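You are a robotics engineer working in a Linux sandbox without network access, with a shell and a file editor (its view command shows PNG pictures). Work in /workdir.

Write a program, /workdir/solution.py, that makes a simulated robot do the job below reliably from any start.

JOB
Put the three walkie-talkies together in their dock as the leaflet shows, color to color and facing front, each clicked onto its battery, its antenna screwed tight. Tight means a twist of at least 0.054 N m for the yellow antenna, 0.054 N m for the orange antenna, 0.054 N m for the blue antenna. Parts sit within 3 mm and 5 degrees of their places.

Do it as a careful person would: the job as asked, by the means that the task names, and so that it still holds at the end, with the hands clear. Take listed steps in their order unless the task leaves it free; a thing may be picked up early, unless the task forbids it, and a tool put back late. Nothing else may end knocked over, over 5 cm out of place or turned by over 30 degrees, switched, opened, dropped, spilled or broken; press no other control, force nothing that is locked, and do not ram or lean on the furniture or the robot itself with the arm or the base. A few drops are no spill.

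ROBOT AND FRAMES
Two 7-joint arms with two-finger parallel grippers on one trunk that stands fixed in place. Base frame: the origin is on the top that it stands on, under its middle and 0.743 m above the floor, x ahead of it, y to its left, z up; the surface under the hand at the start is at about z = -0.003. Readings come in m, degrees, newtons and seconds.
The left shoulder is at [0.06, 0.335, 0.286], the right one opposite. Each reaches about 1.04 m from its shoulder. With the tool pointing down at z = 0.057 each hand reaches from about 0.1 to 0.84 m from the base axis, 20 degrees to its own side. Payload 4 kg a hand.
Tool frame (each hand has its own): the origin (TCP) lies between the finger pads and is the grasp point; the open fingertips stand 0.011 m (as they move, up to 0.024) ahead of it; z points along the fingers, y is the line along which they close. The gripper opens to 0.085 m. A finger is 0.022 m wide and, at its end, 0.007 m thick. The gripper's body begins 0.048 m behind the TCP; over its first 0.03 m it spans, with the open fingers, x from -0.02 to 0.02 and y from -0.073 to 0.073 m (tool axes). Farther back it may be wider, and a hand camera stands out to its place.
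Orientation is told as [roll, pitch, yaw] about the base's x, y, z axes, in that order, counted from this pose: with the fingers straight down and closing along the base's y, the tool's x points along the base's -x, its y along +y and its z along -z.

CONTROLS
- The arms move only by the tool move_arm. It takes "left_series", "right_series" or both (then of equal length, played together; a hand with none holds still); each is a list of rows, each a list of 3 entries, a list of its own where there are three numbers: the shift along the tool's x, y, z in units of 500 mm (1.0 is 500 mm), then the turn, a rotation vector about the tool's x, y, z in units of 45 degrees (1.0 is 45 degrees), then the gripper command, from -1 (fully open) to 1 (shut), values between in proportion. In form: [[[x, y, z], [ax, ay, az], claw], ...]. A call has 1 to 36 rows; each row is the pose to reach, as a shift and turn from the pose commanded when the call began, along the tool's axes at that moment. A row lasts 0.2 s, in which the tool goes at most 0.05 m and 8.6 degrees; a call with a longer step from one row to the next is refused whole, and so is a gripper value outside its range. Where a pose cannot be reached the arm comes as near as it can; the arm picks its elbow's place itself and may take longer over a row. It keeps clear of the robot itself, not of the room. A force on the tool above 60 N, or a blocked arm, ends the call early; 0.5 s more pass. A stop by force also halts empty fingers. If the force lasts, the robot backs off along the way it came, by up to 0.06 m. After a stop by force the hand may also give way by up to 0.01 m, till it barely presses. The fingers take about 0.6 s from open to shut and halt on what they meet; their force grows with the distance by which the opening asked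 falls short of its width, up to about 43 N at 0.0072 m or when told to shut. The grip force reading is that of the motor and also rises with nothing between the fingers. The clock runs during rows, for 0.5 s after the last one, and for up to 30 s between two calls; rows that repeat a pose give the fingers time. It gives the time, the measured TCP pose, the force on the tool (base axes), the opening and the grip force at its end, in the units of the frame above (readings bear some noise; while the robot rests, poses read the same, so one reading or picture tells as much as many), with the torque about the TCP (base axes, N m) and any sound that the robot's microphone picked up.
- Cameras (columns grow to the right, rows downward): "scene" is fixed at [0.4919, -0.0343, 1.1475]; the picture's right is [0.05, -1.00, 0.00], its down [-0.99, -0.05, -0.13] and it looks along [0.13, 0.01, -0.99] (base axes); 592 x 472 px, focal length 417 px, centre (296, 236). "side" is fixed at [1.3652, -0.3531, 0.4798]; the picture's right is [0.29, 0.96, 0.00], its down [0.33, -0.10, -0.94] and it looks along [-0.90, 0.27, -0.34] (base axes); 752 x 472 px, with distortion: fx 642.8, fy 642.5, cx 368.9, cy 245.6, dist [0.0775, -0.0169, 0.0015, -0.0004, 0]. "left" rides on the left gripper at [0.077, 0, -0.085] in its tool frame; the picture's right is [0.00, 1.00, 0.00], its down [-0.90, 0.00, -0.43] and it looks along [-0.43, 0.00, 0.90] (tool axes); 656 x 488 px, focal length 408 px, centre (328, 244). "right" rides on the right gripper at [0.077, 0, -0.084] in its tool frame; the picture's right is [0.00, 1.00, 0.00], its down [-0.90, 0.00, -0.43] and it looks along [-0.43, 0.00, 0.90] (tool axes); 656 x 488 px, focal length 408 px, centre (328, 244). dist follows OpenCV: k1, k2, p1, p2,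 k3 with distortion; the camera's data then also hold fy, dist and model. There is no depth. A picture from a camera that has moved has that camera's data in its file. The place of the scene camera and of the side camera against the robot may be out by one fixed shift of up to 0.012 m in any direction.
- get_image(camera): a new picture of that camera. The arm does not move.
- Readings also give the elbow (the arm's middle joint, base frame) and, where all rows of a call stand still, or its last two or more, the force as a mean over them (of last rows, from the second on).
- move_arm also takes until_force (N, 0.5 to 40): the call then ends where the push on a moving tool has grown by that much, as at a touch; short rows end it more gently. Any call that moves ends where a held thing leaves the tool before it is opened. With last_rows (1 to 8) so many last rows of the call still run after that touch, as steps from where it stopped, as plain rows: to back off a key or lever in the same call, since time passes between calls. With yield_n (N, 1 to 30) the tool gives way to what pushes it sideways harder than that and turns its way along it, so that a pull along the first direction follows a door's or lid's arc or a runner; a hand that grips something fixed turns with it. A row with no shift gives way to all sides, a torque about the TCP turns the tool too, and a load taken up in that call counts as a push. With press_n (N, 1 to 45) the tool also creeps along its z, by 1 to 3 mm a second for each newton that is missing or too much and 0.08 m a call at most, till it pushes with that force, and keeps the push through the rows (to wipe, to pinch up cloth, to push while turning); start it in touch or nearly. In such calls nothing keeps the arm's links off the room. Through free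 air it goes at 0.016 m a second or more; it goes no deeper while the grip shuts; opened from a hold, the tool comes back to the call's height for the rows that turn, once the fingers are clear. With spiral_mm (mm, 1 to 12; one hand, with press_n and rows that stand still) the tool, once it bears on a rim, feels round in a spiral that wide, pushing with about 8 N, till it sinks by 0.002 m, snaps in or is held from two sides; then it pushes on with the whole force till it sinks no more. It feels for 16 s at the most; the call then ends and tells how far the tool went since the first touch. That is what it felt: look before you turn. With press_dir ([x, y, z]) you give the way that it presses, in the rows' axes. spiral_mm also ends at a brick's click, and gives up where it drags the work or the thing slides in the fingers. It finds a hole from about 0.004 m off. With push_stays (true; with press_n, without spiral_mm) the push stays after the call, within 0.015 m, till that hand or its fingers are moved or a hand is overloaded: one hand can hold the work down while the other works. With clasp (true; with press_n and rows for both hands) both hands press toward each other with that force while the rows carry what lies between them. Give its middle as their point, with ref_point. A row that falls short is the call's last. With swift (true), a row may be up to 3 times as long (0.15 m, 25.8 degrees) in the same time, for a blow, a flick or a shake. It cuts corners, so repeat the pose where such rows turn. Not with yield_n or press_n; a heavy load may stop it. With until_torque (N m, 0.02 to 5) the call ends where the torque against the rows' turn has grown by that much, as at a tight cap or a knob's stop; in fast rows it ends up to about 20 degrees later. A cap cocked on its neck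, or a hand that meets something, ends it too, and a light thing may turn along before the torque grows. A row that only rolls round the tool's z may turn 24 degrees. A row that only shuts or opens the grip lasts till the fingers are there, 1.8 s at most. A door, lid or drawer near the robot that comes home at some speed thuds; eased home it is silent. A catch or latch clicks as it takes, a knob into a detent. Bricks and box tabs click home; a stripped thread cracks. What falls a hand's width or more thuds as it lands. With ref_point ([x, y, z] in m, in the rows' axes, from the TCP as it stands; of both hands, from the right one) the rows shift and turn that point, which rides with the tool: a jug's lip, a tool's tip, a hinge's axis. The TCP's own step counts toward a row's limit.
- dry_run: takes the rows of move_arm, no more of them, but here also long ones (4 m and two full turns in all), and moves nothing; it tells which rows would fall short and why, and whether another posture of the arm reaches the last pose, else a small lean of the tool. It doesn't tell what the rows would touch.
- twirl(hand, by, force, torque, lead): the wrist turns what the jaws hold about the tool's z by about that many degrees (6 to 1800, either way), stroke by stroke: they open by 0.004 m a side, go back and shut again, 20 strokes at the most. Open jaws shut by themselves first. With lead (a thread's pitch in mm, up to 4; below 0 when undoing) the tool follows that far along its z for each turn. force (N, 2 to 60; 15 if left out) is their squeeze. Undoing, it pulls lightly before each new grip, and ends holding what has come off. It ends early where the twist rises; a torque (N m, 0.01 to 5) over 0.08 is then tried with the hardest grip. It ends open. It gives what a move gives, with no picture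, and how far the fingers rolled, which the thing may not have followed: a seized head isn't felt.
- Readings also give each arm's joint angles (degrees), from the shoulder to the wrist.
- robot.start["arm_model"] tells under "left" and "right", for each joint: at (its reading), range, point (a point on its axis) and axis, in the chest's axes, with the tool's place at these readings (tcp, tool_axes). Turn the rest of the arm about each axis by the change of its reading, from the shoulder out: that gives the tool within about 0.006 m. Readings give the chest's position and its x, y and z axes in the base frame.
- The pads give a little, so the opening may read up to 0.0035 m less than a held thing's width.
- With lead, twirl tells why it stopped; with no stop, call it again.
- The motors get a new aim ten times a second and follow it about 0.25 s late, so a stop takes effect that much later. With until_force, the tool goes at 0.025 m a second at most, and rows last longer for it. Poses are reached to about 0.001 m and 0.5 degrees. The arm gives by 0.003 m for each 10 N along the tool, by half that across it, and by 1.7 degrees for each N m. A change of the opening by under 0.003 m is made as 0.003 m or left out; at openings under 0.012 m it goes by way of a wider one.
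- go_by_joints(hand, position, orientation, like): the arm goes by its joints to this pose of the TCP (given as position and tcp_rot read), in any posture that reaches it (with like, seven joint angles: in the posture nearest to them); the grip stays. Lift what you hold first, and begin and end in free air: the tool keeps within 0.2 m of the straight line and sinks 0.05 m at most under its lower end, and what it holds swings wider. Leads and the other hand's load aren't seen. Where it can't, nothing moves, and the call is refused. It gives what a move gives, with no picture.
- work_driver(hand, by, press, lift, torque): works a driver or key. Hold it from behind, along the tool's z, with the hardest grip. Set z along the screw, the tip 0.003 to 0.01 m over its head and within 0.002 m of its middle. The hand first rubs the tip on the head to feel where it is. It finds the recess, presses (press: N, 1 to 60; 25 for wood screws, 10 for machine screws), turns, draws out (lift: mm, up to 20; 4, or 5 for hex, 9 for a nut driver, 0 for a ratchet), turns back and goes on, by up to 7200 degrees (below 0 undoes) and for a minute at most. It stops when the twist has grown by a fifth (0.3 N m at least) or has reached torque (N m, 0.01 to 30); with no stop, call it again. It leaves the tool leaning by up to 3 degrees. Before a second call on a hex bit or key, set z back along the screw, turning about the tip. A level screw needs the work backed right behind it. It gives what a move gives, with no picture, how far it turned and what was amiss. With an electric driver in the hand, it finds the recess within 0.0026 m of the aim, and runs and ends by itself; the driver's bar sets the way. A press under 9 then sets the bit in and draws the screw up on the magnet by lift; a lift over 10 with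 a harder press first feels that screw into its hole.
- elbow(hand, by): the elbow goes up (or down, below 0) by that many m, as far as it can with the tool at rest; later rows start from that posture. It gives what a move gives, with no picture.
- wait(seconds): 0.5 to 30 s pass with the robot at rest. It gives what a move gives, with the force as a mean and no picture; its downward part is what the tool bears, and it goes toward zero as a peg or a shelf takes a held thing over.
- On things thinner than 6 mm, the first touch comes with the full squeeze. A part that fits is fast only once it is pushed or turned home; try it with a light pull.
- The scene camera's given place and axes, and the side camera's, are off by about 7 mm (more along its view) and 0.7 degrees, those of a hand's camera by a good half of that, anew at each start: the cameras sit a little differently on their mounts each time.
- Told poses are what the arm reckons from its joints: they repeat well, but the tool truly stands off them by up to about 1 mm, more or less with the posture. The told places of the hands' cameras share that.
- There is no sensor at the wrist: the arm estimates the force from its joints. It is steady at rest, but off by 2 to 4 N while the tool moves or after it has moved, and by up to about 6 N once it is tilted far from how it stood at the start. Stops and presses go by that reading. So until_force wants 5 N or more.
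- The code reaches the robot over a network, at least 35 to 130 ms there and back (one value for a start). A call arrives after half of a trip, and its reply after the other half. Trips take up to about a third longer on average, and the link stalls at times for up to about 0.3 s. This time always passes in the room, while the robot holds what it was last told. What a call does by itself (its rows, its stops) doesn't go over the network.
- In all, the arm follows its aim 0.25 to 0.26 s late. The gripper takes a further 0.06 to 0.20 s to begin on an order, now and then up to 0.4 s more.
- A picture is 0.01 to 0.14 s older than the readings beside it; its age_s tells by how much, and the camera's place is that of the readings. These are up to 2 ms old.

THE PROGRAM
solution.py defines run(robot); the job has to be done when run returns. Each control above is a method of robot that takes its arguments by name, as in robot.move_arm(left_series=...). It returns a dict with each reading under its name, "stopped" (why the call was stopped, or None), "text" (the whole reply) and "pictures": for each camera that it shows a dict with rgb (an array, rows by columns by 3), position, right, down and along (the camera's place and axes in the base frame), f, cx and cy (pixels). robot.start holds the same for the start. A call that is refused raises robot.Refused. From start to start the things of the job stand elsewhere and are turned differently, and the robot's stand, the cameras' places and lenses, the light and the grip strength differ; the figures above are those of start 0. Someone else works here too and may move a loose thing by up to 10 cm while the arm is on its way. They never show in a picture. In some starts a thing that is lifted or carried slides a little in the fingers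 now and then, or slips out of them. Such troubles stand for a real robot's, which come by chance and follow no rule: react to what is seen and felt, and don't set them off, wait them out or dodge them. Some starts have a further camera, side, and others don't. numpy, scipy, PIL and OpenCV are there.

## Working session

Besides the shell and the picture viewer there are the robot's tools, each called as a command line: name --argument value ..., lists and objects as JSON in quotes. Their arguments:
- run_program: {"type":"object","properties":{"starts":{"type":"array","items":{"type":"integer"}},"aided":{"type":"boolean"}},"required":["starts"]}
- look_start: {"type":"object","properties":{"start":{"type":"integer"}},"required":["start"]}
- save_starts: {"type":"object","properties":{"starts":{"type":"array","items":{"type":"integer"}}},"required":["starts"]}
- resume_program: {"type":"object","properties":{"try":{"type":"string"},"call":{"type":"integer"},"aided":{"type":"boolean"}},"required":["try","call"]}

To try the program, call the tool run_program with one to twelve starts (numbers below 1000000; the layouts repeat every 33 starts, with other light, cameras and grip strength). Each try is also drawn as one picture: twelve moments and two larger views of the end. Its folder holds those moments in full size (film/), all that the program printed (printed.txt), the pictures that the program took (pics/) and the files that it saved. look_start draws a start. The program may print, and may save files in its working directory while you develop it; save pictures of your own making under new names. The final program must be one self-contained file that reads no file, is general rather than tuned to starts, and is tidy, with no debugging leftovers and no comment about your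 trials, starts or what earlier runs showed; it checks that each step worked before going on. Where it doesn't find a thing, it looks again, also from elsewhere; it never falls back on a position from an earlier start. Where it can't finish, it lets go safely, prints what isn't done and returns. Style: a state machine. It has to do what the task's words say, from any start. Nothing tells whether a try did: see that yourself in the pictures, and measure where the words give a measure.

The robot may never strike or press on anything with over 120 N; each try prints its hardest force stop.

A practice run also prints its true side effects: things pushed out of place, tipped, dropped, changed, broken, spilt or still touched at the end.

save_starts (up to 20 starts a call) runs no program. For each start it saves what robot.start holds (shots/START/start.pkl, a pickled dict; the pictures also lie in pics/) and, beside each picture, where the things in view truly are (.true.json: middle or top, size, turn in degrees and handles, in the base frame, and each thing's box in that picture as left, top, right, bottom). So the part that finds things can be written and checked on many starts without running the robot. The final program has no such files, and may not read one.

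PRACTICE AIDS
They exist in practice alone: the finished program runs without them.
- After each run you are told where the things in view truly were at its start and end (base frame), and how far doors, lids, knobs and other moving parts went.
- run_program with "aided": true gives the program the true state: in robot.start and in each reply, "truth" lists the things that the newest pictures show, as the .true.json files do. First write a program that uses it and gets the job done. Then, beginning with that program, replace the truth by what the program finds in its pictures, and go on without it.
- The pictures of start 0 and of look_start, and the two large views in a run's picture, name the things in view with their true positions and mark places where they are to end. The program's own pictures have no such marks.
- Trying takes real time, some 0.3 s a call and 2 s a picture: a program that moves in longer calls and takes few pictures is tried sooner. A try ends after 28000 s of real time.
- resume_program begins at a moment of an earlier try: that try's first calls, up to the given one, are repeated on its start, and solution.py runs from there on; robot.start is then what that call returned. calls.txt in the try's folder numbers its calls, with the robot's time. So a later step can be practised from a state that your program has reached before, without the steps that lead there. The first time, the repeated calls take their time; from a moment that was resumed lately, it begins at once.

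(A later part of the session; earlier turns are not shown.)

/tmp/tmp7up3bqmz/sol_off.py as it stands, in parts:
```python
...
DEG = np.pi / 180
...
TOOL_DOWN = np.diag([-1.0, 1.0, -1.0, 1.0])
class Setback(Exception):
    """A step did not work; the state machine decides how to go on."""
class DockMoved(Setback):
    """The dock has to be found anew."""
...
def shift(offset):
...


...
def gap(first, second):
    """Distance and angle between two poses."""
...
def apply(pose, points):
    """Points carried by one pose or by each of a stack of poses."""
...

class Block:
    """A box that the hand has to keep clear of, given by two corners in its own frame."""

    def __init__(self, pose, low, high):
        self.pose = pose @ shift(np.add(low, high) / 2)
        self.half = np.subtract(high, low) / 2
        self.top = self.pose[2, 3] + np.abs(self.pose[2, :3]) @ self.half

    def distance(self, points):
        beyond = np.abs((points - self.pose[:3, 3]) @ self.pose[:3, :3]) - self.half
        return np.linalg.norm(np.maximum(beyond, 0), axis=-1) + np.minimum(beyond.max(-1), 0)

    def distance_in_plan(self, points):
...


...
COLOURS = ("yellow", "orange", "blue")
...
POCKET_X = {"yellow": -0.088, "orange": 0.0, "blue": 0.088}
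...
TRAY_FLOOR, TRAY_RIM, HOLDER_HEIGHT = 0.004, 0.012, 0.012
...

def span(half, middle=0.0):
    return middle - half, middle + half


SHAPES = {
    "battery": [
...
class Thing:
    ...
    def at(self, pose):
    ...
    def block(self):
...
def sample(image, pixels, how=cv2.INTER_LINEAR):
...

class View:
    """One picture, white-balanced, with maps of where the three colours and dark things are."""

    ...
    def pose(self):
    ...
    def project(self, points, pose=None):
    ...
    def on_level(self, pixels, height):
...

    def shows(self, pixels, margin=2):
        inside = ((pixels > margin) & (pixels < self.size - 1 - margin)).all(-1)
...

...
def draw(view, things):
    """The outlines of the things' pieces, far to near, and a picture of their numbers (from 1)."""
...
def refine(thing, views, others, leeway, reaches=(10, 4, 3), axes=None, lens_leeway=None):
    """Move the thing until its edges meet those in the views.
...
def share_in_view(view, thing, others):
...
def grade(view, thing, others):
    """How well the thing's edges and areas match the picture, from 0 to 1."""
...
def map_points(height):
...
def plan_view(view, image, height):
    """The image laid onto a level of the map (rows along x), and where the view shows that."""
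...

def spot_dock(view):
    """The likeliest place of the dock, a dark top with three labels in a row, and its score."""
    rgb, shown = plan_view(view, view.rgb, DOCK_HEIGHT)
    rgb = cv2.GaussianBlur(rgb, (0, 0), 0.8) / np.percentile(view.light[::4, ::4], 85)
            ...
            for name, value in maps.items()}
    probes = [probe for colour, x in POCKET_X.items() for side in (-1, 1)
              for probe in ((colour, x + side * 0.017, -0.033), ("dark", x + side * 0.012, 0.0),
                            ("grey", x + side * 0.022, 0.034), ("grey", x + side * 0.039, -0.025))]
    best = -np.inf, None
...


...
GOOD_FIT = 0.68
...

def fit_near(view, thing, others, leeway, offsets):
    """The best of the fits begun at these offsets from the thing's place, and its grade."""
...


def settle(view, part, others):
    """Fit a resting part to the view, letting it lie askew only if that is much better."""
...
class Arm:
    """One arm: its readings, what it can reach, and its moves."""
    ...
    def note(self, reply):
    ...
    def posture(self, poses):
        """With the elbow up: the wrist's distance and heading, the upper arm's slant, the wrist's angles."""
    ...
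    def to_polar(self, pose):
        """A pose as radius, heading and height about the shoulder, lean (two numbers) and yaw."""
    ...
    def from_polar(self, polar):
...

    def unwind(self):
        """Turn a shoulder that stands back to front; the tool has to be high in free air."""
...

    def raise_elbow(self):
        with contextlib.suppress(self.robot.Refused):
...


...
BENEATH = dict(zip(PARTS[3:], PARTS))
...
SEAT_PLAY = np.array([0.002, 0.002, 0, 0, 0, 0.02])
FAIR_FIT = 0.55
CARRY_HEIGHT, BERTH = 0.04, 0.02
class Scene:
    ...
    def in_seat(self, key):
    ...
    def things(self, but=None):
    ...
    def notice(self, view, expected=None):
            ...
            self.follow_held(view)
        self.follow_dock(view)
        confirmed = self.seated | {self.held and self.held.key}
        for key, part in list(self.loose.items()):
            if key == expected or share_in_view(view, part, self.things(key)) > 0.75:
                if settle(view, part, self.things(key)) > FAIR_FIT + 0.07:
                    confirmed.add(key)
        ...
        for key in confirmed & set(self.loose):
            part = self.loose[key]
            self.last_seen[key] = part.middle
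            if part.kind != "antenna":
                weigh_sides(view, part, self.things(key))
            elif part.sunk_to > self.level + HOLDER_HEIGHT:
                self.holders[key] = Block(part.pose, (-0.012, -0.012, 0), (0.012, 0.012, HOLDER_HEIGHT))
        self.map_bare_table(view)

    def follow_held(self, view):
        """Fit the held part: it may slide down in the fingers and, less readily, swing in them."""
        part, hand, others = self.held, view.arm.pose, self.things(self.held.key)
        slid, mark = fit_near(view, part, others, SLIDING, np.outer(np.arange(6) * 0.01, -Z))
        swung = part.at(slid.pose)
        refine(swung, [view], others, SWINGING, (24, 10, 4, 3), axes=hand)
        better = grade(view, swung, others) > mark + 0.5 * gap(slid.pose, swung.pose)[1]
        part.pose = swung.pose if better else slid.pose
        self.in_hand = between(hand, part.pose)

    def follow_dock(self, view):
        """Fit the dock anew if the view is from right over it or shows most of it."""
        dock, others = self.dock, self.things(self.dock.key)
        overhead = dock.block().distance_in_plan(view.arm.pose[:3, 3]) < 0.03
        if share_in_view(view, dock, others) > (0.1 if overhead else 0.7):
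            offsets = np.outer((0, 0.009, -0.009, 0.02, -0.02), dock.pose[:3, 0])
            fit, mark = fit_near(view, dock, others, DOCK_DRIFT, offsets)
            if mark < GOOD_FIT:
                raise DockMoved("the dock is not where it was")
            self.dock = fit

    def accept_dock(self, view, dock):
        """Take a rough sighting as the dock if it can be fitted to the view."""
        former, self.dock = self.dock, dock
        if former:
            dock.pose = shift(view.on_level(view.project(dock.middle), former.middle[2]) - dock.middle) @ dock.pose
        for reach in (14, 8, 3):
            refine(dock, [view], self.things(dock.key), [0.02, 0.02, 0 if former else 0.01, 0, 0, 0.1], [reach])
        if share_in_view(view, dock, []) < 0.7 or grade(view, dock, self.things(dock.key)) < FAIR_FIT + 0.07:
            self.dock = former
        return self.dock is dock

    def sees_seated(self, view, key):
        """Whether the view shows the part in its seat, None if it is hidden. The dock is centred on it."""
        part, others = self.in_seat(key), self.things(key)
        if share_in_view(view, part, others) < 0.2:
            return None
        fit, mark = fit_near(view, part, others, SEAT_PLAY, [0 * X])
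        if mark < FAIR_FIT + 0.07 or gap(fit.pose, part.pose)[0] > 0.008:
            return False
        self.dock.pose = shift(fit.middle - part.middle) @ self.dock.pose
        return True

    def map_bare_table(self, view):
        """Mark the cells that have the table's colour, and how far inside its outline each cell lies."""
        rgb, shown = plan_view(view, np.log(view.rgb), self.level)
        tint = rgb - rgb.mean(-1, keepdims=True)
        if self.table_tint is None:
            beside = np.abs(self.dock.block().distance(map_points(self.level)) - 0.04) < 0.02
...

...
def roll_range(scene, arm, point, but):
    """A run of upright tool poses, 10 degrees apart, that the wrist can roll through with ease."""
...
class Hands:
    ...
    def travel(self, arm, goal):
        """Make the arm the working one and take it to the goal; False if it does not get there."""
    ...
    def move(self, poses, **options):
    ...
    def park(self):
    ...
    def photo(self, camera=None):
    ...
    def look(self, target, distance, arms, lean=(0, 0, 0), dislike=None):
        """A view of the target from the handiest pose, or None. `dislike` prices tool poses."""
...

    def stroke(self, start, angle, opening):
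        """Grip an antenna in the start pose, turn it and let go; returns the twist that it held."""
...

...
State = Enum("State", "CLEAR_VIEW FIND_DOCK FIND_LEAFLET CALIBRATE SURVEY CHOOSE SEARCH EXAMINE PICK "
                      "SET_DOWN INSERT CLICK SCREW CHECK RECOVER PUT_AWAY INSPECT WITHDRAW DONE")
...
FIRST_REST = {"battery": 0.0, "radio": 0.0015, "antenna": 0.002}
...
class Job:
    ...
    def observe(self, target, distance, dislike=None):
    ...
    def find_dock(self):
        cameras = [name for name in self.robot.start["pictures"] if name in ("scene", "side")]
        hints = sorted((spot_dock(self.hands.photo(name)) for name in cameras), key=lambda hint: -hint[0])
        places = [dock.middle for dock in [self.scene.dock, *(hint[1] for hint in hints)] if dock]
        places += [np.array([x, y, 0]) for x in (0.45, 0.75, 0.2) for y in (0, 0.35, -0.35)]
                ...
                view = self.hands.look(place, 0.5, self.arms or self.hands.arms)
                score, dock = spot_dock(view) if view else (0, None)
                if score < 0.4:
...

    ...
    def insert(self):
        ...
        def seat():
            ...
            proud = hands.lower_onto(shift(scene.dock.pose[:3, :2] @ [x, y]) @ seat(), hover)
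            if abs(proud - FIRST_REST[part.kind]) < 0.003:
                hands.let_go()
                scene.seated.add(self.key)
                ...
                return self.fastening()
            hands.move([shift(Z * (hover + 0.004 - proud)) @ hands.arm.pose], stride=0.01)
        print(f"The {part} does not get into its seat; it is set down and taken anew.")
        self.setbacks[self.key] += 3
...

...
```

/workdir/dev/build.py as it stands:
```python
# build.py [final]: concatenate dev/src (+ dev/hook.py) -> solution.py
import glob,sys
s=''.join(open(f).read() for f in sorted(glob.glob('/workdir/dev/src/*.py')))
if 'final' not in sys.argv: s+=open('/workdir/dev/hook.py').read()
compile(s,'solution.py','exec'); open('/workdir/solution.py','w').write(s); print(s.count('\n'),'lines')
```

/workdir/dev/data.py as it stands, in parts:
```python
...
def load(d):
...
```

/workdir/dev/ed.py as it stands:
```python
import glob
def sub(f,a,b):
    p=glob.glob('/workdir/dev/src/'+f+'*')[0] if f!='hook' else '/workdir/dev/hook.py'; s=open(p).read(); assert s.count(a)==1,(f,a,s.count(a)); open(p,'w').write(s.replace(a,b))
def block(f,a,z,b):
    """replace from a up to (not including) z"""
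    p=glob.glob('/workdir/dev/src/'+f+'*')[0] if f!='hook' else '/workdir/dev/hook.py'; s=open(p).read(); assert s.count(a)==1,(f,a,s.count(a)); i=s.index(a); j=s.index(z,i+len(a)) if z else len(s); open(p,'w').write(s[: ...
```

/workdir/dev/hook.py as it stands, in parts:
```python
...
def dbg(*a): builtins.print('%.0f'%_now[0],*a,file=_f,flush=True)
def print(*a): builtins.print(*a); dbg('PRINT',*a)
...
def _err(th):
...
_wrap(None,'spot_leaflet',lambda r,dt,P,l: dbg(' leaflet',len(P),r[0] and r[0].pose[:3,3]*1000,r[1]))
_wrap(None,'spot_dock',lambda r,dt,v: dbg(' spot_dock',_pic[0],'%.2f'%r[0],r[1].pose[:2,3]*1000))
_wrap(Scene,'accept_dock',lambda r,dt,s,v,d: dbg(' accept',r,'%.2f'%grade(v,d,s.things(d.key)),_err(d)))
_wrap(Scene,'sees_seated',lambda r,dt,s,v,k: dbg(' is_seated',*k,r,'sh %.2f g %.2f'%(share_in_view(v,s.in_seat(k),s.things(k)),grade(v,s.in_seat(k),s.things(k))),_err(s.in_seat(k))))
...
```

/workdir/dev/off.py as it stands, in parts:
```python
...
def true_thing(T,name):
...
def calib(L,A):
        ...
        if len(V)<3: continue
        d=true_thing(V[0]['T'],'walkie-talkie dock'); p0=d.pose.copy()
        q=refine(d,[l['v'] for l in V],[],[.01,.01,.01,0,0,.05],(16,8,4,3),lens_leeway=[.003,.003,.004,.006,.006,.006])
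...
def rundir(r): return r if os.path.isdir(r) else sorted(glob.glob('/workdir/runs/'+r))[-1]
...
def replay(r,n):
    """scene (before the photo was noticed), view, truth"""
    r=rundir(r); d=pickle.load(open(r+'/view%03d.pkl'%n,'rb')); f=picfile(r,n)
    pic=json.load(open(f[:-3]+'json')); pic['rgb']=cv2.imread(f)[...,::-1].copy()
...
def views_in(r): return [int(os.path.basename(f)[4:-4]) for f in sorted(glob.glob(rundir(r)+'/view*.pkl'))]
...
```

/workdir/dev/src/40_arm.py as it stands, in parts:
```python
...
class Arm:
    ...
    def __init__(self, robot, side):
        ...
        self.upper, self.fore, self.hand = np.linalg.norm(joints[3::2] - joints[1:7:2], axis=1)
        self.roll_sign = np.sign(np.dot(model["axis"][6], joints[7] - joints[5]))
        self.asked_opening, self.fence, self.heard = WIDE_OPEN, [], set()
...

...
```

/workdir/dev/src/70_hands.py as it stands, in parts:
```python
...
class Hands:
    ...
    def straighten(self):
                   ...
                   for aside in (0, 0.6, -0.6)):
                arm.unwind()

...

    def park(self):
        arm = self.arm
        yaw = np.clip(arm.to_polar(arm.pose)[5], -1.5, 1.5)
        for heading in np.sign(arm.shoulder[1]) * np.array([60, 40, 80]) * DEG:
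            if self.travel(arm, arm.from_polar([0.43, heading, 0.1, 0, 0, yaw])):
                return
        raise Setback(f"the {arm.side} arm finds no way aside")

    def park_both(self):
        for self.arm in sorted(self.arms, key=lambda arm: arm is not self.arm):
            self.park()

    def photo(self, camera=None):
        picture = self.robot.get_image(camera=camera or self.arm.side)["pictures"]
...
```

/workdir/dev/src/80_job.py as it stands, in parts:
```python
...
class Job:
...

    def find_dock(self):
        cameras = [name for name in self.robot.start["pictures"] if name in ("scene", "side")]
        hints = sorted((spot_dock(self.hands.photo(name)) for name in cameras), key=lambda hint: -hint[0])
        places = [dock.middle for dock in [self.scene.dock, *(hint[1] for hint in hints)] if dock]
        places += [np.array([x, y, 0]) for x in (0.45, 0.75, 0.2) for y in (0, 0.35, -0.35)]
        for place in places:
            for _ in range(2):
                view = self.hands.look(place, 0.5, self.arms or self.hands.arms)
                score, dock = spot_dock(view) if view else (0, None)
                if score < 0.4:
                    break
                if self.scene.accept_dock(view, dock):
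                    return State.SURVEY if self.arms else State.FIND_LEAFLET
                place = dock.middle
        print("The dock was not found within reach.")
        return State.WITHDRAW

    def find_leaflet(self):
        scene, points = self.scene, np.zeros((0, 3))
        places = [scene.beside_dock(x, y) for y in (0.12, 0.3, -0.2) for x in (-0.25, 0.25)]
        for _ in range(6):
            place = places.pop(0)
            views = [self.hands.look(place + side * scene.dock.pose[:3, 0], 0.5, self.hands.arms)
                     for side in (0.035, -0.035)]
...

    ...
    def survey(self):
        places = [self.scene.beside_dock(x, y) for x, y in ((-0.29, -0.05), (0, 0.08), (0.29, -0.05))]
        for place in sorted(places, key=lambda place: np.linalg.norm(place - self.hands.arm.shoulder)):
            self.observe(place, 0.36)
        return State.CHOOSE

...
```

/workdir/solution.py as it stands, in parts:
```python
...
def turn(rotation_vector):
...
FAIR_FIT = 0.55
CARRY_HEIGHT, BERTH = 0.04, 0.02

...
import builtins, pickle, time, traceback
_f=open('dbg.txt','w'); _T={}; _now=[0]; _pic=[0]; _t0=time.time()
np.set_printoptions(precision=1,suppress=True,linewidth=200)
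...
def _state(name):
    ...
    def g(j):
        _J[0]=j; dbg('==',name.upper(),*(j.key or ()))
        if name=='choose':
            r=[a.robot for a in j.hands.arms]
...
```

```bash
cd /workdir && sed -i "s/^def views_in(r): return \[\(.*\) for f in sorted(\(.*\))\]$/def views_in(r): return sorted(\1 for f in \2)/; s/^def states_in(r): return \[\(.*\) for f in sorted(\(.*\))\]$/def states_in(r): return sorted(\1 for f in \2)/" dev/off.py && cat >> dev/off.py <<'E'
def nm(k): return 'walkie-talkie dock' if k[0]=='dock' else f"{k[1]} {'walkie-talkie' if k[0]=='radio' else k[0]}"
def terr(th,T): return (apply(th.pose,np.array([[0,0,{'battery':.033,'radio':.046,'antenna':.0375,'dock':-.021}[th.kind]]]))[0]-T[nm(th.key)]['centre'])*1000
def runs(*pats): return sorted(r for p in pats for r in glob.glob('/workdir/runs/'+p) if os.path.exists(r+'/dbg.txt'))
E
cat > /tmp/x.py <<'E'
from off import *
out=[]
for r in runs('019_*','02[01]_*'):
    for i,n in enumerate(views_in(r)):
        d=pickle.load(open(r+'/view%03d.pkl'%n,'rb'))
        if not d['scene']['loose'] or d['scene']['held'] or n>600: continue
        s,v,T=replay(r,n); lv=T['walkie-talkie dock']['centre'][2]-.021
        cover=None
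        for p in s.loose.values():
            if nm(p.key) not in T or np.linalg.norm(terr(p,T))>9 or share_in_view(v,p,s.things(p.key))<.75: continue
            t=T[nm(p.key)]; low=2*p.block().pose[2,3]-p.block().top-terr(p,T)[2]/1000-lv
            P=map_points(s.level); P=P[np.abs(p.block().distance(P)-0.016)<0.008][None]
            px=v.project(P)
            if cover is None: cover=cv2.dilate(draw(v,s.things())[1],np.ones((7,7),np.uint8))
            ok=v.shows(px)&(sample(cover,px,cv2.INTER_NEAREST)==0)
            if ok.sum()<5: continue
            c=np.log(sample(v.rgb,px))[ok]; c-=c.mean(-1,keepdims=True); tt=s.table_tint
            out.append((r[-11:],n,p.key,low*1000,np.median(c@tt/(tt@tt)),np.linalg.norm(tt)))
pickle.dump(out,open('/tmp/lv.pkl','wb'))
tray=np.array([o[4] for o in out if o[3]>2]); tab=np.array([o[4] for o in out if o[3]<=2])
print(len(tray),np.percentile(tray,[0,5,50,95,99,100]),len(tab),np.percentile(tab,[0,5,50,95,100]),np.percentile([o[5] for o in out],[0,50,100]))
for o in out:
    if (o[3]>2)==(o[4]>.7): print(o)
E
dev/py /tmp/x.py | cut -c1-150 | head -40
```

```text
Traceback (most recent call last):
  File "/tmp/x.py", line 7, in <module>
    s,v,T=replay(r,n); lv=T['walkie-talkie dock']['centre'][2]-.021
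          ~~~~~~^^^^^
  File "/workdir/dev/off.py", line 80, in replay
    r=rundir(r); d=pickle.load(open(r+'/view%03d.pkl'%n,'rb')); f=picfile(r,n)
                                                                  ~~~~~~~^^^^^
  File "/workdir/dev/off.py", line 77, in picfile
    return files[calls.index(n)]
                 ~~~~~~~~~~~^^^
ValueError: 365 is not in list
```

```bash
cd /workdir && ls runs/021_start22/pics | head -12 | tr '\n' ' '; python3 - <<'E'
s=open('/workdir/dev/off.py').read()
s=s.replace("    return files[calls.index(n)]","    return [f for f in files if 'left' in os.path.basename(f) or 'right' in os.path.basename(f)][views_in(r).index(n)]")
open('/workdir/dev/off.py','w').write(s)
E
dev/py /tmp/x.py | cut -c1-150 | head -40
```

```text
000_left.json 000_left.png 000_right.json 000_right.png 000_scene.json 000_scene.png 000_side.json 000_side.png 008_scene.json 008_scene.png 009_side.json 009_side.png 974 [-0.23 -0.14 -0.05  0.11  0.21  0.99] 121 [0.14 0.95 1.15 1.44 1.52] [0.21 0.29 0.59]
('019_start17', 85, ('battery', 'orange'), np.float64(-0.005555271871546946), np.float32(0.14251027), np.float32(0.29393396))
('/019_start3', 58, ('radio', 'yellow'), np.float64(3.998450509340508), np.float32(0.8543595), np.float32(0.4000662))
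('21_start102', 56, ('radio', 'yellow'), np.float64(3.998758926075702), np.float32(0.9862578), np.float32(0.272618))
```

```bash
cd /workdir && cat > /tmp/e.py <<'E'
from ed import *
sub('00','''        self.top = self.pose[2, 3] + np.abs(self.pose[2, :3]) @ self.half
''','''        self.bottom, self.top = span(np.abs(self.pose[2, :3]) @ self.half, self.pose[2, 3])
''')
sub('10','''def span(half, middle=0.0):
    return middle - half, middle + half


''','')
sub('00','''class Block:''','''def span(half, middle=0.0):
    return middle - half, middle + half


class Block:''')
sub('30','''def spot_dock(view):
    """The likeliest place of the dock, a dark top with three labels in a row, and its score."""
''','''def spot_dock(view, seated):
    """The likeliest place of the dock, a dark top with three labels in a row, and its score."""
''')
sub('30','''    probes = [probe for colour, x in POCKET_X.items() for side in (-1, 1)
              for probe in ((colour, x + side * 0.017, -0.033), ("dark", x + side * 0.012, 0.0),
''','''    pockets = {colour: colour if ("battery", colour) in seated else "dark" for colour in COLOURS}
    probes = [probe for colour, x in POCKET_X.items() for side in (-1, 1)
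              for probe in ((colour, x + side * 0.017, -0.033), (pockets[colour], x + side * 0.012, 0.0),
''')
sub('50','''            part = self.loose[key]
            self.last_seen[key] = part.middle
''','''            part = self.loose[key]
            self.ground(view, part)
            self.last_seen[key] = part.middle
''')
sub('50','''        self.follow_dock(view)
        confirmed''','''        self.follow_dock(view)
        self.map_bare_table(view)
        confirmed''')
sub('50','''HOLDER_HEIGHT))
        self.map_bare_table(view)
''','''HOLDER_HEIGHT))

    def ground(self, view, part):
        """Tell by the colour round its foot whether a part rests on the table or on a tray."""
        block, ring = part.block(), map_points(self.level)
        if abs(block.bottom - self.level) > 0.008 or np.abs(part.pose[2, :3]).max() < 0.995:
            return
        pixels = view.project(ring[np.abs(block.distance(ring) - 0.016) < 0.008])
        pixels = pixels[view.shows(pixels)].round().astype(int)
        columns, rows = pixels[draw(view, self.things())[1][pixels[:, 1], pixels[:, 0]] == 0].T
        if len(rows) > 30:
            if np.median((tint_of(view.rgb[rows, columns]) - 0.6 * self.table_tint) @ self.table_tint) > 0:
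                floor, part.sunk_to = self.level, -np.inf
            else:
                floor = self.level + TRAY_FLOOR
            view.raise_along_ray(part, floor - block.bottom)
            settle(view, part, self.things(part.key))
''')
sub('50','''        rgb, shown = plan_view(view, np.log(view.rgb), self.level)
        tint = rgb - rgb.mean(-1, keepdims=True)
''','''        tint, shown = plan_view(view, tint_of(view.rgb), self.level)
''')
sub('20','''class View:''','''def tint_of(rgb):
    return np.log(rgb) - np.log(rgb).mean(-1, keepdims=True)


class View:''')
sub('20','''    def shows(self''','''    def raise_along_ray(self, thing, rise):
        """Raise the thing such that it keeps its place in the picture."""
        middle = thing.middle
        thing.pose = shift(self.on_level(self.project(middle), middle[2] + rise) - middle) @ thing.pose

    def shows(self''')
sub('50','''            if mark < GOOD_FIT:
                raise DockMoved("the dock is not where it was")
            self.dock = fit
''','''            if mark > GOOD_FIT:
                self.dock = fit
            elif not any(self.sees_seated(view, key) for key in self.seated):
                raise DockMoved("the dock is not where it was")
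''')
block('50','    def accept_dock','    def map_bare_table','''    def accept_dock(self, view, dock):
        """Take a rough sighting as the dock if it can be fitted to the view."""
        former, best = self.dock, GOOD_FIT
        if former:
            view.raise_along_ray(dock, former.middle[2] - dock.middle[2])
        found = former
        for aside in (0, 0.02, -0.02):
            self.dock = fit = dock.at(dock.pose @ shift(Y * aside))
            for reach in (14, 8, 8, 3):
                refine(fit, [view], self.things(fit.key), [0.02, 0.02, 0 if former else 0.01, 0, 0, 0.1], [reach])
            mark = grade(view, fit, self.things(fit.key))
            if mark > best and share_in_view(view, fit, []) > 0.7 and gap((former or fit).pose, fit.pose)[0] < 0.25:
                found, best = fit, mark
        self.dock = found
        return found is not former

    def sees_seated(self, view, key):
        """Whether the view shows the part in its seat, None if it can't tell. The dock is centred on it."""
        part, others = self.in_seat(key), self.things(key)
        share = share_in_view(view, part, others)
        fit, mark = fit_near(view, part, others, SEAT_PLAY)
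        if share > 0.2 and mark > FAIR_FIT and gap(fit.pose, part.pose)[0] < 0.008:
            self.dock.pose = shift(fit.middle - part.middle) @ self.dock.pose
            return True
        return False if share > 0.5 else None

''')
sub('50','FAIR_FIT = 0.55','FAIR_FIT = 0.62')
sub('50','FAIR_FIT + 0.07','FAIR_FIT')
sub('30','def fit_near(view, thing, others, leeway, offsets):','def fit_near(view, thing, others, leeway, offsets=((0, 0, 0),)):')
sub('80','''        hints = sorted((spot_dock(self.hands.photo(name)) for name in cameras), key=lambda hint: -hint[0])
''','''        hints = [spot_dock(self.hands.photo(name), self.scene.seated) for name in cameras]
        hints.sort(key=lambda hint: -hint[0])
''')
sub('80','spot_dock(view) if view','spot_dock(view, self.scene.seated) if view')
sub('hook',"lambda r,dt,v: dbg(' spot_dock'","lambda r,dt,v,s: dbg(' spot_dock'")
sub('hook',"lambda r,dt,s,v,d: dbg(' accept',r,'%.2f'%grade(v,d,s.things(d.key)),_err(d))","lambda r,dt,s,v,d: dbg(' accept',r,s.dock and ('%.2f'%grade(v,s.dock,s.things(d.key)),_err(s.dock)))")
# caught antenna
sub('80','''            if abs(proud - FIRST_REST[part.kind]) < 0.003:
''','''            if abs(proud - FIRST_REST[part.kind]) < 0.003 or part.kind == "antenna" and hands.has_caught():
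''')
sub('80','''            hands.move([shift(Z * (hover + 0.004 - proud)) @ hands.arm.pose], stride=0.01)
''','''            rise = seat()[2, 3] + hover + 0.004 - part.pose[2, 3]
            hands.move([shift(Z * rise) @ hands.arm.pose], stride=0.01)
''')
sub('70','''    def stroke(self''','''    def has_caught(self):
        """Pull lightly; if the part beneath comes along, go back down and return True."""
        rest, lift = self.arm.pose, Z * 0.011
        self.move([shift(lift) @ rest], stride=0.005)
        view, part = self.photo(), self.scene.in_seat(BENEATH[self.scene.held.key])
        fit, _ = fit_near(view, part, self.scene.things(part.key), SEAT_PLAY, [0 * Z, lift])
        caught = fit.middle[2] > part.middle[2] + lift[2] / 2
        if caught:
            self.move([rest], stride=0.005)
        return caught

    def stroke(self''')
E
dev/py /tmp/e.py; cat > /tmp/x.py <<'E'
from off import *
r='021_start101'
for n in (244,250,256,262,268,274):
    s,v,T=replay(r,n); p=s.in_seat(('radio','blue'))
    print(n,[round(fit_near(v,p,s.things(p.key),SEAT_PLAY,[Z*z])[1],2) for z in (0,.011,.015)],terr(p,T))
# refinding with parts in
for r in runs('02[01]_*'):
    o=[]
    for n in views_in(r):
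        d=pickle.load(open(r+'/view%03d.pkl'%n,'rb'))
        if not d['scene']['seated'] or n>600 or d['arm']['pose'][2,3]<0.23 or (d['arm']['opening']<0.08 and d['arm']['pose'][2,3]<0.35): continue
        s,v,T=replay(r,n)
        if share_in_view(v,true_thing(T,'walkie-talkie dock'),[])<.8 or len(o)>3: continue
        sc,h=spot_dock(v,s.seated); e0=np.hypot(*terr(h,T)[:2]); ok=s.accept_dock(v,h)
        o.append('%d:%d %.2f e%.0f %s %.2f e%.0f'%(n,len(s.seated),sc,e0,ok,grade(v,s.dock,s.things(h.key)),np.hypot(*terr(s.dock,T)[:2])))
    print(r[-8:],' | '.join(o))
E
dev/py /tmp/x.py
```

```text
244 [np.float64(0.86), np.float64(0.67), np.float64(0.64)] [ 0.04 -0.66  0.13]
250 [np.float64(0.66), np.float64(0.74), np.float64(0.81)] [ -0.13   0.25 -14.87]
256 [np.float64(0.65), np.float64(0.74), np.float64(0.79)] [  0.13  -1.38 -14.87]
262 [np.float64(0.65), np.float64(0.73), np.float64(0.82)] [  0.69   0.34 -14.87]
268 [np.float64(0.86), np.float64(0.63), np.float64(0.6)] [-1.97 -4.05  0.13]
274 [np.float64(0.65), np.float64(0.75), np.float64(0.82)] [  0.72   0.66 -12.87]
_start13 404:9 0.65 e25 True 0.86 e1
_start16 397:9 0.61 e25 True 0.88 e1
_start17 208:5 0.74 e1 True 0.88 e1 | 220:5 0.56 e4 True 0.93 e0 | 476:9 0.66 e24 True 0.86 e1
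_start19 441:9 0.76 e11 True 0.89 e2
_start21 479:9 0.69 e25 True 0.87 e0
_start22 318:6 0.76 e7 True 0.89 e0 | 321:6 0.51 e11 True 0.90 e1 | 324:6 0.62 e6 False 0.89 e1 | 327:6 0.42 e144 False 0.83 e0
_start23 133:3 0.79 e6 True 0.94 e0 | 486:9 0.74 e23 True 0.91 e0
_start26 449:9 0.69 e25 True 0.88 e0
_start27 450:9 0.71 e10 True 0.88 e0
_start28 441:9 0.62 e21 True 0.83 e1
_start32 356:7 0.78 e1 True 0.83 e0
0_start6 260:5 0.65 e21 False 0.68 e4 | 263:5 0.37 e15 True 0.80 e1 | 331:6 0.83 e6 True 0.90 e1 | 334:6 0.83 e6 True 0.90 e1
start100 436:9 0.62 e10 True 0.85 e1
start101 232:6 0.55 e9 True 0.93 e1 | 304:6 0.60 e8 True 0.79 e3 | 307:6 0.64 e13 False 0.40 e26 | 310:6 0.64 e11 True 0.78 e3
start102 438:9 0.58 e23 True 0.91 e0
start104 393:9 0.72 e22 True 0.89 e1
start106 399:9 0.74 e23 True 0.89 e1
start108 181:4 0.87 e8 True 0.82 e1 | 184:4 0.80 e21 True 0.75 e0 | 485:9 0.64 e25 True 0.83 e0
start110 409:9 0.78 e11 True 0.89 e0
_start15 
_start22 421:9 0.68 e22 True 0.88 e0 | 423:9 0.72 e22 True 0.83 e1 | 426:9 0.66 e18 True 0.88 e0 | 428:9 0.73 e14 True 0.83 e0
_start23 413:9 0.74 e23 True 0.90 e0
_start29 418:9 0.65 e12 False 0.90 e0 | 420:9 0.83 e6 True 0.89 e0 | 423:9 0.65 e16 False 0.90 e0 | 425:9 0.84 e6 True 0.90 e0
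_start30 168:4 0.90 e5 True 0.91 e1 | 444:9 0.78 e16 False 0.50 e3 | 446:9 0.88 e13 True 0.86 e4 | 449:9 0.76 e21 False 0.84 e4
```

```bash
cd /workdir && cat > /tmp/e.py <<'E'
from ed import *
sub('70','rest, lift = self.arm.pose, Z * 0.011','rest, lift = self.arm.pose, Z * 0.015')
sub('50','''        if share > 0.2 and mark > FAIR_FIT and gap(fit.pose, part.pose)[0] < 0.008:
''','''        mark *= gap(fit.pose, part.pose)[0] < 0.008
        if share > 0.2 and mark > GOOD_FIT:
''')
sub('50','return False if share > 0.5 else None','return False if share > 0.5 and mark < FAIR_FIT else None')
block('40','    def unwind','    def raise_elbow','''    def unwind(self, pose):
        """Go to the pose by the joints, into the usual posture; both ends have to be high in free air."""
        _, heading, stoop, swing, bend, roll = self.posture(pose)
        like = np.array([heading, stoop, 0, abs(self.joints[3]), swing, bend, self.roll_sign * roll])
        angles = Rotation.from_matrix((pose @ TOOL_DOWN)[:3, :3]).as_euler("xyz", degrees=True)
        with contextlib.suppress(self.robot.Refused):
            self.note(self.robot.go_by_joints(hand=self.side, position=pose[:3, 3].tolist(),
                                              orientation=angles.tolist(), like=(like / DEG).tolist()))

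''')
E
grep -n " go_by" runs/02*/dbg.txt | head -5 | dev/c 150; cat > /tmp/x.py <<'E'
from off import *
for r in ('021_start100','021_start29'):
  for n in views_in(r)[::9]:
    d=pickle.load(open(rundir(r)+'/view%03d.pkl'%n,'rb')); a=S.Arm.__new__(S.Arm); a.__dict__.update(d['arm'])
    print(a.side,a.roll_sign,np.round(a.joints/DEG),np.round(np.array(a.posture(a.pose))[1:]/DEG))
E
dev/py /tmp/x.py;  grep -n "" runs/021_start101/dbg.txt | sed -n '433,470p' | dev/c 170
```

```text
runs/020_start17/dbg.txt:6:27 . 7 go_by r 0 [ 443.4 -359.1 406.3] j [-32 12 -37 77 8 93 -94] F [0.0, -0.2, 0.9] Mz -0.07 op 0.0853 0.1 
runs/020_start28/dbg.txt:10:27 . 11 go_by r 0 [ 255.4 -656.9 406.1] j [-82 11 -29 77 5 93 80] F [-0.7, -1.3, -0.7] Mz -0.09 op 0.0853 0.1 
runs/020_start6/dbg.txt:55:130 . 66 go_by l 0 [-273.8 153.6 405.2] j [168 9 21 79 -3 93 -28] F [0.1, 0.0, -0.4] Mz -0.05 op 0.0853 0.1 
runs/021_start101/dbg.txt:1143:776 . 874 go_by r 0 [-226.1 -83.6 405.5] j [160 9 26 80 -4 93 16] F [-0.1, -0.1, 0.3] Mz -0.05 op 0.0848 0.1 
right -1.0 [ 24.  15. -38.  74.  10.  94.  89.] [ 53.  12.  -0.  93. -97.]
left 1.0 [ 53.  26.  -0. 108.  11.  33.  58.] [-54.  26.  11.  33.  57.]
right -1.0 [ 59.  28.  12. 101.  -7.  52. -92.] [ 51.  28.   0.  51. 100.]
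right -1.0 [ 37.  32.  14. 103. -10.  45. -66.] [29. 32. -0. 44. 77.]
right -1.0 [ 27.  31. -35.  99.  21.  57.  62.] [ 52.  26.  -0.  54. -80.]
left 1.0 [ 28.  38. -35.  81.  22.  68. -17.] [-49.  33.  -0.  65.  -0.]
right -1.0 [ 18.  21. -26.  89.  10.  72.  41.] [ 38.  19.   0.  72. -50.]
right -1.0 [ 41.  33.  -9.  46.   3.  86. -62.] [45. 34.  3. 87. 60.]
left 1.0 [  4.  18. -20. 124.  26.  27.  46.] [-21.  17.  12.  25.  59.]
left 1.0 [ -3.  29. -27. 105.  17.  51.  54.] [-17.  26.   0.  49.  69.]
left 1.0 [  1.  29.  14. 114. -32.  44. -58.] [  8.  29. -24.  40. -68.]
left 1.0 [ 21.  23.  23. 108. -11.  51. -86.] [ -5.  22.   0.  50. -99.]
left 1.0 [  9.  38.  -0.  82.   0.  60. -10.] [-10.  39.   0.  60. -11.]
left 1.0 [ 43.  63.  -0.  37.  -0.  80. -43.] [-43.  64.  -0.  81. -43.]
right -1.0 [ 43.  38. -23.  38.  16.  91. -42.] [51. 38.  1. 91. 36.]
right -1.0 [ 41.  40. -25.  49.  17.  79. -45.] [51. 39.  1. 78. 36.]
433:478 dry right : (row 3: the arm would meet the robot's body; short by 0.018 m and 0.0 degrees; alt)
434:478 dry right : (row 3: the arm would meet the robot's body; short by 0.032 m and 0.0 degrees; alt)
435:481 . 333 move_ r 7 [-289.8 -1.3 404. ] j [-12 -40 -96 57 -43 111 76] F [-0.3, 1.5, 1.0] Mz 0.12 op 0.0147 48.2 
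436:481 spot_dock 334 0.62 [-245. -65.]
437:481 accept False 0.54 err[-711.9 -266.4 0.1] yaw -86 tilt 0/0
438:484 . 335 elbow r 0 [-289.7 -1.7 404.1] j [ -41 -24 -170 59 -4 98 49] F [-0.2, 0.1, 1.1] Mz 0.05 op 0.0147 48.4 
439:487 . 337 move_ r 7 [-217.2 -72.7 406. ] j [ -22 -10 -149 78 -5 93 52] F [-0.1, 0.5, -1.3] Mz 0.05 op 0.0147 48.6 
440:489 . 340 move_ r 7 [-346.5 -62.5 404. ] j [ -19 -27 -146 56 -15 100 46] F [-0.7, 0.6, 0.7] Mz 0.06 op 0.0147 48.1 
441:489 spot_dock 341 0.65 [125. -90.]
442:489 accept False 0.65 err[-342. -292.1 0.1] yaw -104 tilt 0/0
443:490 . 342 elbow r 0 [-346.1 -62.7 404.1] j [ -25 -26 -158 57 -9 99 43] F [-0.2, 1.1, -0.3] Mz -0.04 op 0.0147 48.9 
444:492 . 344 move_ r 7 [-256.6 -122.1 405.6] j [ -12 -11 -148 78 -6 93 42] F [0.4, 1.3, 0.4] Mz 0.1 op 0.0147 49.3 
445:492 NO TRAVEL right [328.6 131.9 381.4] [ 606.7 61.6 20.4 -3.1 75.3 -103. ] 0.1s
446:494 . 346 elbow r 0 [-256.8 -122. 405.4] j [ -12 -11 -148 78 -6 93 42] F [0.4, 1.2, 0.4] Mz 0.09 op 0.0147 48.6 
447:495 . 348 move_ r 3 [-256.8 -122. 405.5] j [ -12 -11 -148 78 -6 93 42] F [0.4, 1.3, 0.3] Mz 0.1 op 0.0147 49.0 
448:500 . 351 move_ r 33 [179.9 -73.3 370.5] j [ -5 45 -131 105 41 98 66] F [-1.5, 0.9, -0.1] Mz 0.03 op 0.0 35.3 STOP stopped in (right hand): the held thing left the to
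449:500 PRINT find_dock: the yellow antenna slipped out of the grasp
450:500 == RECOVER antenna yellow
451:500 == CHOOSE antenna yellow
452:500 == SEARCH antenna yellow
453:503 . 352 elbow r 0 [179.7 -73.2 370.2] j [ -65 15 -138 105 9 76 117] F [-1.2, -0.9, 1.4] Mz -0.05 op 0.0 36.0 
454:506 . 354 move_ r 9 [217.6 9.6 405.3] j [ -72 -15 -119 78 -13 94 103] F [0.7, 0.0, 1.1] Mz 0.01 op 0.0848 0.0 
455:509 . 357 move_ r 10 [304.6 157.2 256.4] j [ -91 -46 -117 66 -40 90 55] F [-0.2, 0.7, 0.9] Mz 0.14 op 0.0848 0.0 
456:509 pic 358 0.5s dock False sh 0.00 g 0.00 err[-656.2 -204.5 0.1] yaw 122 tilt 0/0
457:509 is_seated antenna yellow None sh 0.00 g 0.00 err[-285.1 84.9 182.1] yaw 0 tilt 0/90
458:512 . 359 elbow r 0 [304.5 156.8 256.6] j [-113 -35 -168 67 -7 79 34] F [0.5, 0.2, -0.2] Mz 0.1 op 0.0848 0.2 
459:515 . 361 move_ r 10 [228.4 3.8 405.6] j [ -90 -10 -142 79 -6 93 37] F [0.3, 0.3, 1.3] Mz 0.04 op 0.0848 0.0 
460:520 . 364 move_ r 23 [ -58.6 -184.6 257.2] j [ -20 14 -152 127 8 66 45] F [-0.1, 0.7, 0.9] Mz 0.08 op 0.0848 0.0 
461:520 pic 365 0.4s dock False sh 0.15 g 0.38 err[-656.2 -204.5 0.1] yaw 122 tilt 0/0
462:520 is_seated antenna yellow None sh 0.00 g 0.00 err[-285.1 84.9 182.1] yaw 0 tilt 0/90
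463:522 . 366 elbow r 0 [ -57.8 -184.2 257.1] j [ -20 15 -152 127 8 66 45] F [-0.2, 0.4, 0.3] Mz 0.07 op 0.0848 0.0 
464:522 dry right : (row 11: the arm would meet the robot's body; short by 0.035 m and 0.0 degrees; no clear posture reaches the last pose from here; it does with the too
465:522 dry right : (row 11: the arm would meet the robot's body; short by 0.035 m and 0.0 degrees; no clear posture reaches the last pose from here; it does with the too
466:522 dry right : (row 11: the arm would meet the robot's body; short by 0.036 m and 0.0 degrees; no clear posture reaches the last pose from here; it does with the too
467:522 dry right : (row 11: the arm would meet the robot's body; short by 0.036 m and 0.0 degrees; no clear posture reaches the last pose from here; it does with the too
468:522 dry right : (row 11: the arm would meet the robot's body; short by 0.037 m and 0.0 degrees; no clear posture reaches the last pose from here; it does with the too
469:526 . 373 move_ r 13 [-303.2 -218.2 405.8] j [ 4 -11 -148 78 -6 93 61] F [0.1, -0.3, 1.5] Mz 0.02 op 0.0848 0.0 
470:526 dry right : (row 22: the arm would meet the robot's body; short by 0.03 m and 3.0 degrees; alt)
```

```bash
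cd /workdir && cat >> /tmp/e.py <<'E'
sub('40','np.array([heading, stoop, 0, abs(self.joints[3]), swing, bend, self.roll_sign * roll])','np.array([self.heading_sign * heading, stoop, 0, np.pi / 2, swing, bend, self.roll_sign * roll])')
sub('40','''        self.roll_sign =''','''        self.heading_sign = np.sign(model["axis"][0][2])
        self.roll_sign =''')
sub('70','arm.unwind()','arm.unwind(arm.pose)')
block('70','    def park(self)','    def park_both','''    def park(self):
        arm = self.arm
        yaw = np.clip(arm.to_polar(arm.pose)[5], -1.5, 1.5)
        goals = [arm.from_polar([0.43, np.copysign(heading * DEG, arm.shoulder[1]), 0.1, 0, 0, yaw])
                 for heading in (60, 40, 80)]
        if any(self.travel(arm, goal) for goal in goals):
            return
        self.move([shift(Z * (goals[0][2, 3] - arm.pose[2, 3])) @ arm.pose])
        arm.unwind(goals[0])
        if gap(arm.pose, goals[0])[0] > 0.05:
            raise Setback(f"the {arm.side} arm finds no way aside")

''')
block('80','    def find_dock','    def find_leaflet','''    def find_dock(self):
        """Look with a hand camera where the fixed cameras hint at the dock, then all over the table."""
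        scene, arms = self.scene, self.arms or self.hands.arms
        cameras = [name for name in self.robot.start["pictures"] if name in ("scene", "side")]
        hints = [spot_dock(self.hands.photo(name), scene.seated) for name in cameras]
        places = [dock.middle for _, dock in sorted(hints, key=lambda hint: -hint[0])]
        places += [np.array([x, y, 0]) for x in (0.45, 0.75, 0.2) for y in (0, 0.35, -0.35)]
        if self.arms:
            places = [scene.dock.middle] + [p for p in places if np.linalg.norm(p - scene.dock.middle) < 0.3]
        for place in places:
            for distance in (0.36 if self.arms else 0.5, 0.45):
                view = self.hands.look(place, distance, arms)
                score, dock = spot_dock(view, scene.seated) if view else (0, None)
                if score > 0.4 and scene.accept_dock(view, dock):
                    return State.SURVEY if self.arms else State.FIND_LEAFLET
                if score > 0.4:
                    place = dock.middle
        print("The dock was not found.")
        return State.WITHDRAW

''')
sub('80','''        scene, points = self.scene, np.zeros((0, 3))
''','''        scene, points = self.scene, np.zeros((0, 3))
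        if not any(len(roll_range(scene, arm, scene.dock.middle + Z * 0.15, None)) for arm in self.hands.arms):
            print("The dock stands too far away for a hand to get over it.")
            return State.WITHDRAW
''')
sub('80','''        for place in sorted(places, key=lambda place: np.linalg.norm(place - self.hands.arm.shoulder)):
            self.observe(place, 0.36)
''','''        for place in sorted(places, key=lambda place: np.linalg.norm(place - self.hands.arm.shoulder)):
            self.observe(place, 0.36)
''')
sub('80','return State.SURVEY if self.arms else State.FIND_LEAFLET','return State.CHOOSE if self.arms else State.FIND_LEAFLET')
sub('50',''' and share_in_view(view, fit, []) > 0.7 and gap((former or fit).pose, fit.pose)[0] < 0.25:''',''' and share_in_view(view, fit, []) > 0.7:''')
E
dev/py /tmp/e.py; python3 - <<'E'
import pickle
s=pickle.load(open('/workdir/shots/0/start.pkl','rb'))
for k in('left','right'): print(s['arm_model'][k]['axis'][0], s['arm_model'][k]['range'])
E
grep -n "" runs/021_start108/dbg.txt | sed -n '172,198p' | dev/c 170;  grep -n "" runs/019_start11/dbg.txt | sed -n '/pic 83/,/pic 95/p' | dev/c 170
```

```text
[0.0, 0.0, -1.0] [[-175.0, 175.0], [-126.0, 126.0], [-175.0, 175.0], [2.0, 145.0], [-175.0, 175.0], [-117.0, 117.0], [-175.0, 175.0]]
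[0.0, 0.0, 1.0] [[-175.0, 175.0], [-126.0, 126.0], [-175.0, 175.0], [2.0, 145.0], [-175.0, 175.0], [-117.0, 117.0], [-175.0, 175.0]]
172:222 pic 144 0.1s dock True sh 0.25 g 0.91 err[-0.8 -0.1 1.6] yaw 0 tilt 0/0
173:222 is_seated radio yellow True sh 1.02 g 0.96 err[-0.4 1. 0.6] yaw 0 tilt 0/0
174:222 == CHOOSE radio yellow
175:222 plan 1.1s orange radio ('8.11', 'right', (90, 90), (array([369.5, 19.5, 9.6]), 0))
176:222 plan 1.1s blue radio ('8.23', 'right', (90, 90), (array([369.5, 19.5, 9.6]), 0))
177:222 == PICK radio orange
178:229 . 146 move_ r 19 [179.1 183.5 97.6] j [ 50 52 -50 85 43 63 99] F [0.4, 1.0, -0.4] Mz 0.11 op 0.0627 0.0 
179:229 pic 147 0.1s dock False sh 0.02 g 0.60 err[-0.8 1.1 1.6] yaw 0 tilt 0/0
180:229 exp orange radio g 0.97 m 364 err[-0.3 -0.8 0.6] yaw -1 tilt 90/90
181:230 . 148 move_ r 1 [180.1 182.5 92.4] j [ 50 53 -50 86 43 62 99] F [0.5, 1.2, -0.4] Mz 0.04 op 0.0627 0.2 
182:233 . 149 move_ r 14 [180.2 183.8 27.4] j [ 52 58 -46 88 48 55 96] F [-0.7, 1.4, 0.4] Mz 0.23 op 0.0627 0.0 
183:234 . 150 move_ r 1 [179.9 183.9 27.5] j [ 52 58 -46 88 48 55 96] F [-0.7, 1.8, 0.5] Mz 0.22 op 0.0539 43.2 
184:236 . 151 move_ r 4 [179.8 184.2 52. ] j [ 52 56 -47 87 46 58 97] F [-0.8, 1.0, -0.7] Mz 0.02 op 0.0539 43.4 
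185:236 == SET_DOWN radio orange
186:244 . 153 move_ r 36 [418.8 57.9 65. ] j [ 39 46 -14 87 13 49 2] F [-1.0, 1.3, -1.3] Mz 0.06 op 0.0539 43.6 
187:246 . 154 move_ r 8 [418.6 47.4 49.4] j [ 43 46 -6 90 6 45 -21] F [0.0, 0.0, -0.4] Mz 0.02 op 0.0539 43.4 
188:246 pic 155 0.2s dock False sh 0.01 g 0.45 err[-0.8 1.1 1.6] yaw 0 tilt 0/0
189:246 held g 0.95 moved [-0.3 0.1 -0.2 0.1 -0.1 -0. ] err[0.2 0. 0.5] yaw 0 tilt 90/90 prior err[0.1 0.5 0.4] yaw 0 tilt 90/90
190:247 . 156 move_ r 1 [416.9 47.5 47.1] j [ 43 46 -6 90 6 44 -21] F [-0.6, 1.3, -1.1] Mz 0.15 op 0.0539 43.4 
191:249 . 157 move_ r 6 [417.9 48.6 23.6] j [ 43 48 -6 90 6 42 -22] F [-0.5, 1.0, 1.0] Mz 0.2 op 0.0539 43.5 STOP stopped in (right hand): the force on the tool changed b
192:249 proud -0.7
193:250 . 158 move_ r 1 [418.5 47.8 23.4] j [ 43 48 -6 90 6 42 -21] F [-0.4, 1.1, 0.5] Mz 0.13 op 0.0651 0.0 
194:251 . 159 move_ r 5 [417.2 48. 93.5] j [ 42 42 -6 88 5 51 -21] F [-0.7, 0.7, 0.2] Mz 0.09 op 0.0651 0.1 
195:251 pic 160 0.2s dock False sh 0.38 g 0.78 err[-0.8 1.1 1.6] yaw 0 tilt 0/0
196:251 exp orange radio g 0.95 m 482 err[-0.2 -0.6 0.3] yaw -0 tilt 90/90
197:251 == CHOOSE radio orange
198:251 plan 1.2s orange radio ('5.09', 'left', (270, -30), False)
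86:129 pic 83 0.1s dock True sh 0.42 g 0.86 err[-0.3 -0.1 0.4] yaw 0 tilt 0/0
87:129 exp yellow battery g 0.92 m 191 err[-0.5 0.1 -0.1] yaw 0 tilt 0/0
88:130 . 84 move_ l 1 [ 514.7 -104. 123.6] j [46 52 5 58 -4 70 43] F [0.8, 0.3, 0.8] Mz 0.03 op 0.0415 0.0 
89:134 . 85 move_ l 14 [ 514.2 -103.7 58.1] j [46 56 4 62 -4 62 44] F [0.5, 0.3, -0.1] Mz -0.06 op 0.0415 0.0 
90:135 . 86 move_ l 1 [ 514.4 -103.6 58.3] j [45 57 4 62 -4 62 44] F [0.1, 0.8, -0.2] Mz -0.12 op 0.0319 50.6 
91:136 . 87 move_ l 3 [ 514.1 -103.5 82.8] j [45 55 4 61 -4 64 44] F [0.0, 0.7, -1.9] Mz -0.19 op 0.0319 51.0 
92:136 == INSERT battery yellow
93:139 . 89 move_ l 25 [511.1 -38.9 92.3] j [ 49 49 20 74 -18 60 -8] F [0.6, -1.2, 3.3] Mz -0.16 op 0.0161 50.4 STOP stopped in (left hand): the held thing left the tool;
94:139 PRINT insert: the left arm was stopped: stopped in (left hand): the held thing left the tool; the commanded pose is now the measured one
95:139 == RECOVER battery yellow
96:140 . 90 move_ l 4 [511. -38.5 122.5] j [ 49 47 20 72 -17 64 -9] F [-0.4, 0.5, -1.3] Mz -0.14 op 0.0161 51.0 
97:140 == CHOOSE battery yellow
98:140 plan 0.6s yellow battery ('0.05', 'left', (180, 0), False)
99:140 == INSERT battery yellow
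100:143 . 92 move_ l 15 [503.2 14.6 122.8] j [ 54 44 34 82 -27 62 -51] F [-0.3, 0.7, 0.5] Mz -0.1 op 0.0 40.6 STOP stopped in (left hand): the held thing left the tool; t
101:143 PRINT insert: the yellow battery slipped out of the fingers
102:143 == RECOVER battery yellow
103:143 == CHOOSE battery yellow
104:143 == SEARCH battery yellow
105:147 . 94 move_ l 14 [533.3 -15.1 251. ] j [ 44 41 17 58 -11 83 16] F [-0.8, 0.3, 0.2] Mz 0.0 op 0.0848 0.1 
106:147 pic 95 0.7s dock True sh 0.69 g 0.92 err[-0.1 -0.5 0.4] yaw 0 tilt 0/0
```

```bash
cd /workdir && cat > /tmp/e.py <<'E'
from ed import *
sub('50','CARRY_HEIGHT, BERTH = 0.04, 0.02','CARRY_HEIGHT, BERTH = 0.047, 0.02')
sub('hook',"        if name=='choose':","""        if _FAKE and _rng[0] is None: _rng[0]=np.random.default_rng(int(abs(j.robot.start['left_position'][0])*1e4))
        if _FAKE and name in('pick','insert') and _rng[0].random()<(0.25 if name=='pick' else 0.3*(j.key[0]=='battery')):
            th=j.scene.loose[j.key] if name=='pick' else j.scene.dock; a=_rng[0].random()*6.28; d=_rng[0].uniform(.02,.1); m=th.middle
            th.pose=shift(m+[d*np.cos(a),d*np.sin(a),0])@turn(Z*_rng[0].uniform(-.35,.35))@shift(-m)@th.pose; dbg('FAKE',th.key,round(d,3))
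            if name=='pick': j.scene.last_seen[j.key]=th.middle
        if name=='choose':""")
sub('hook',"_f=open('dbg.txt','w');","_FAKE=False; _rng=[None]\n_f=open('dbg.txt','w');")
E
dev/py /tmp/e.py; python3 dev/build.py; sed -i 's/^_FAKE=False/_FAKE=True/' solution.py
```

```text
1826 lines
```

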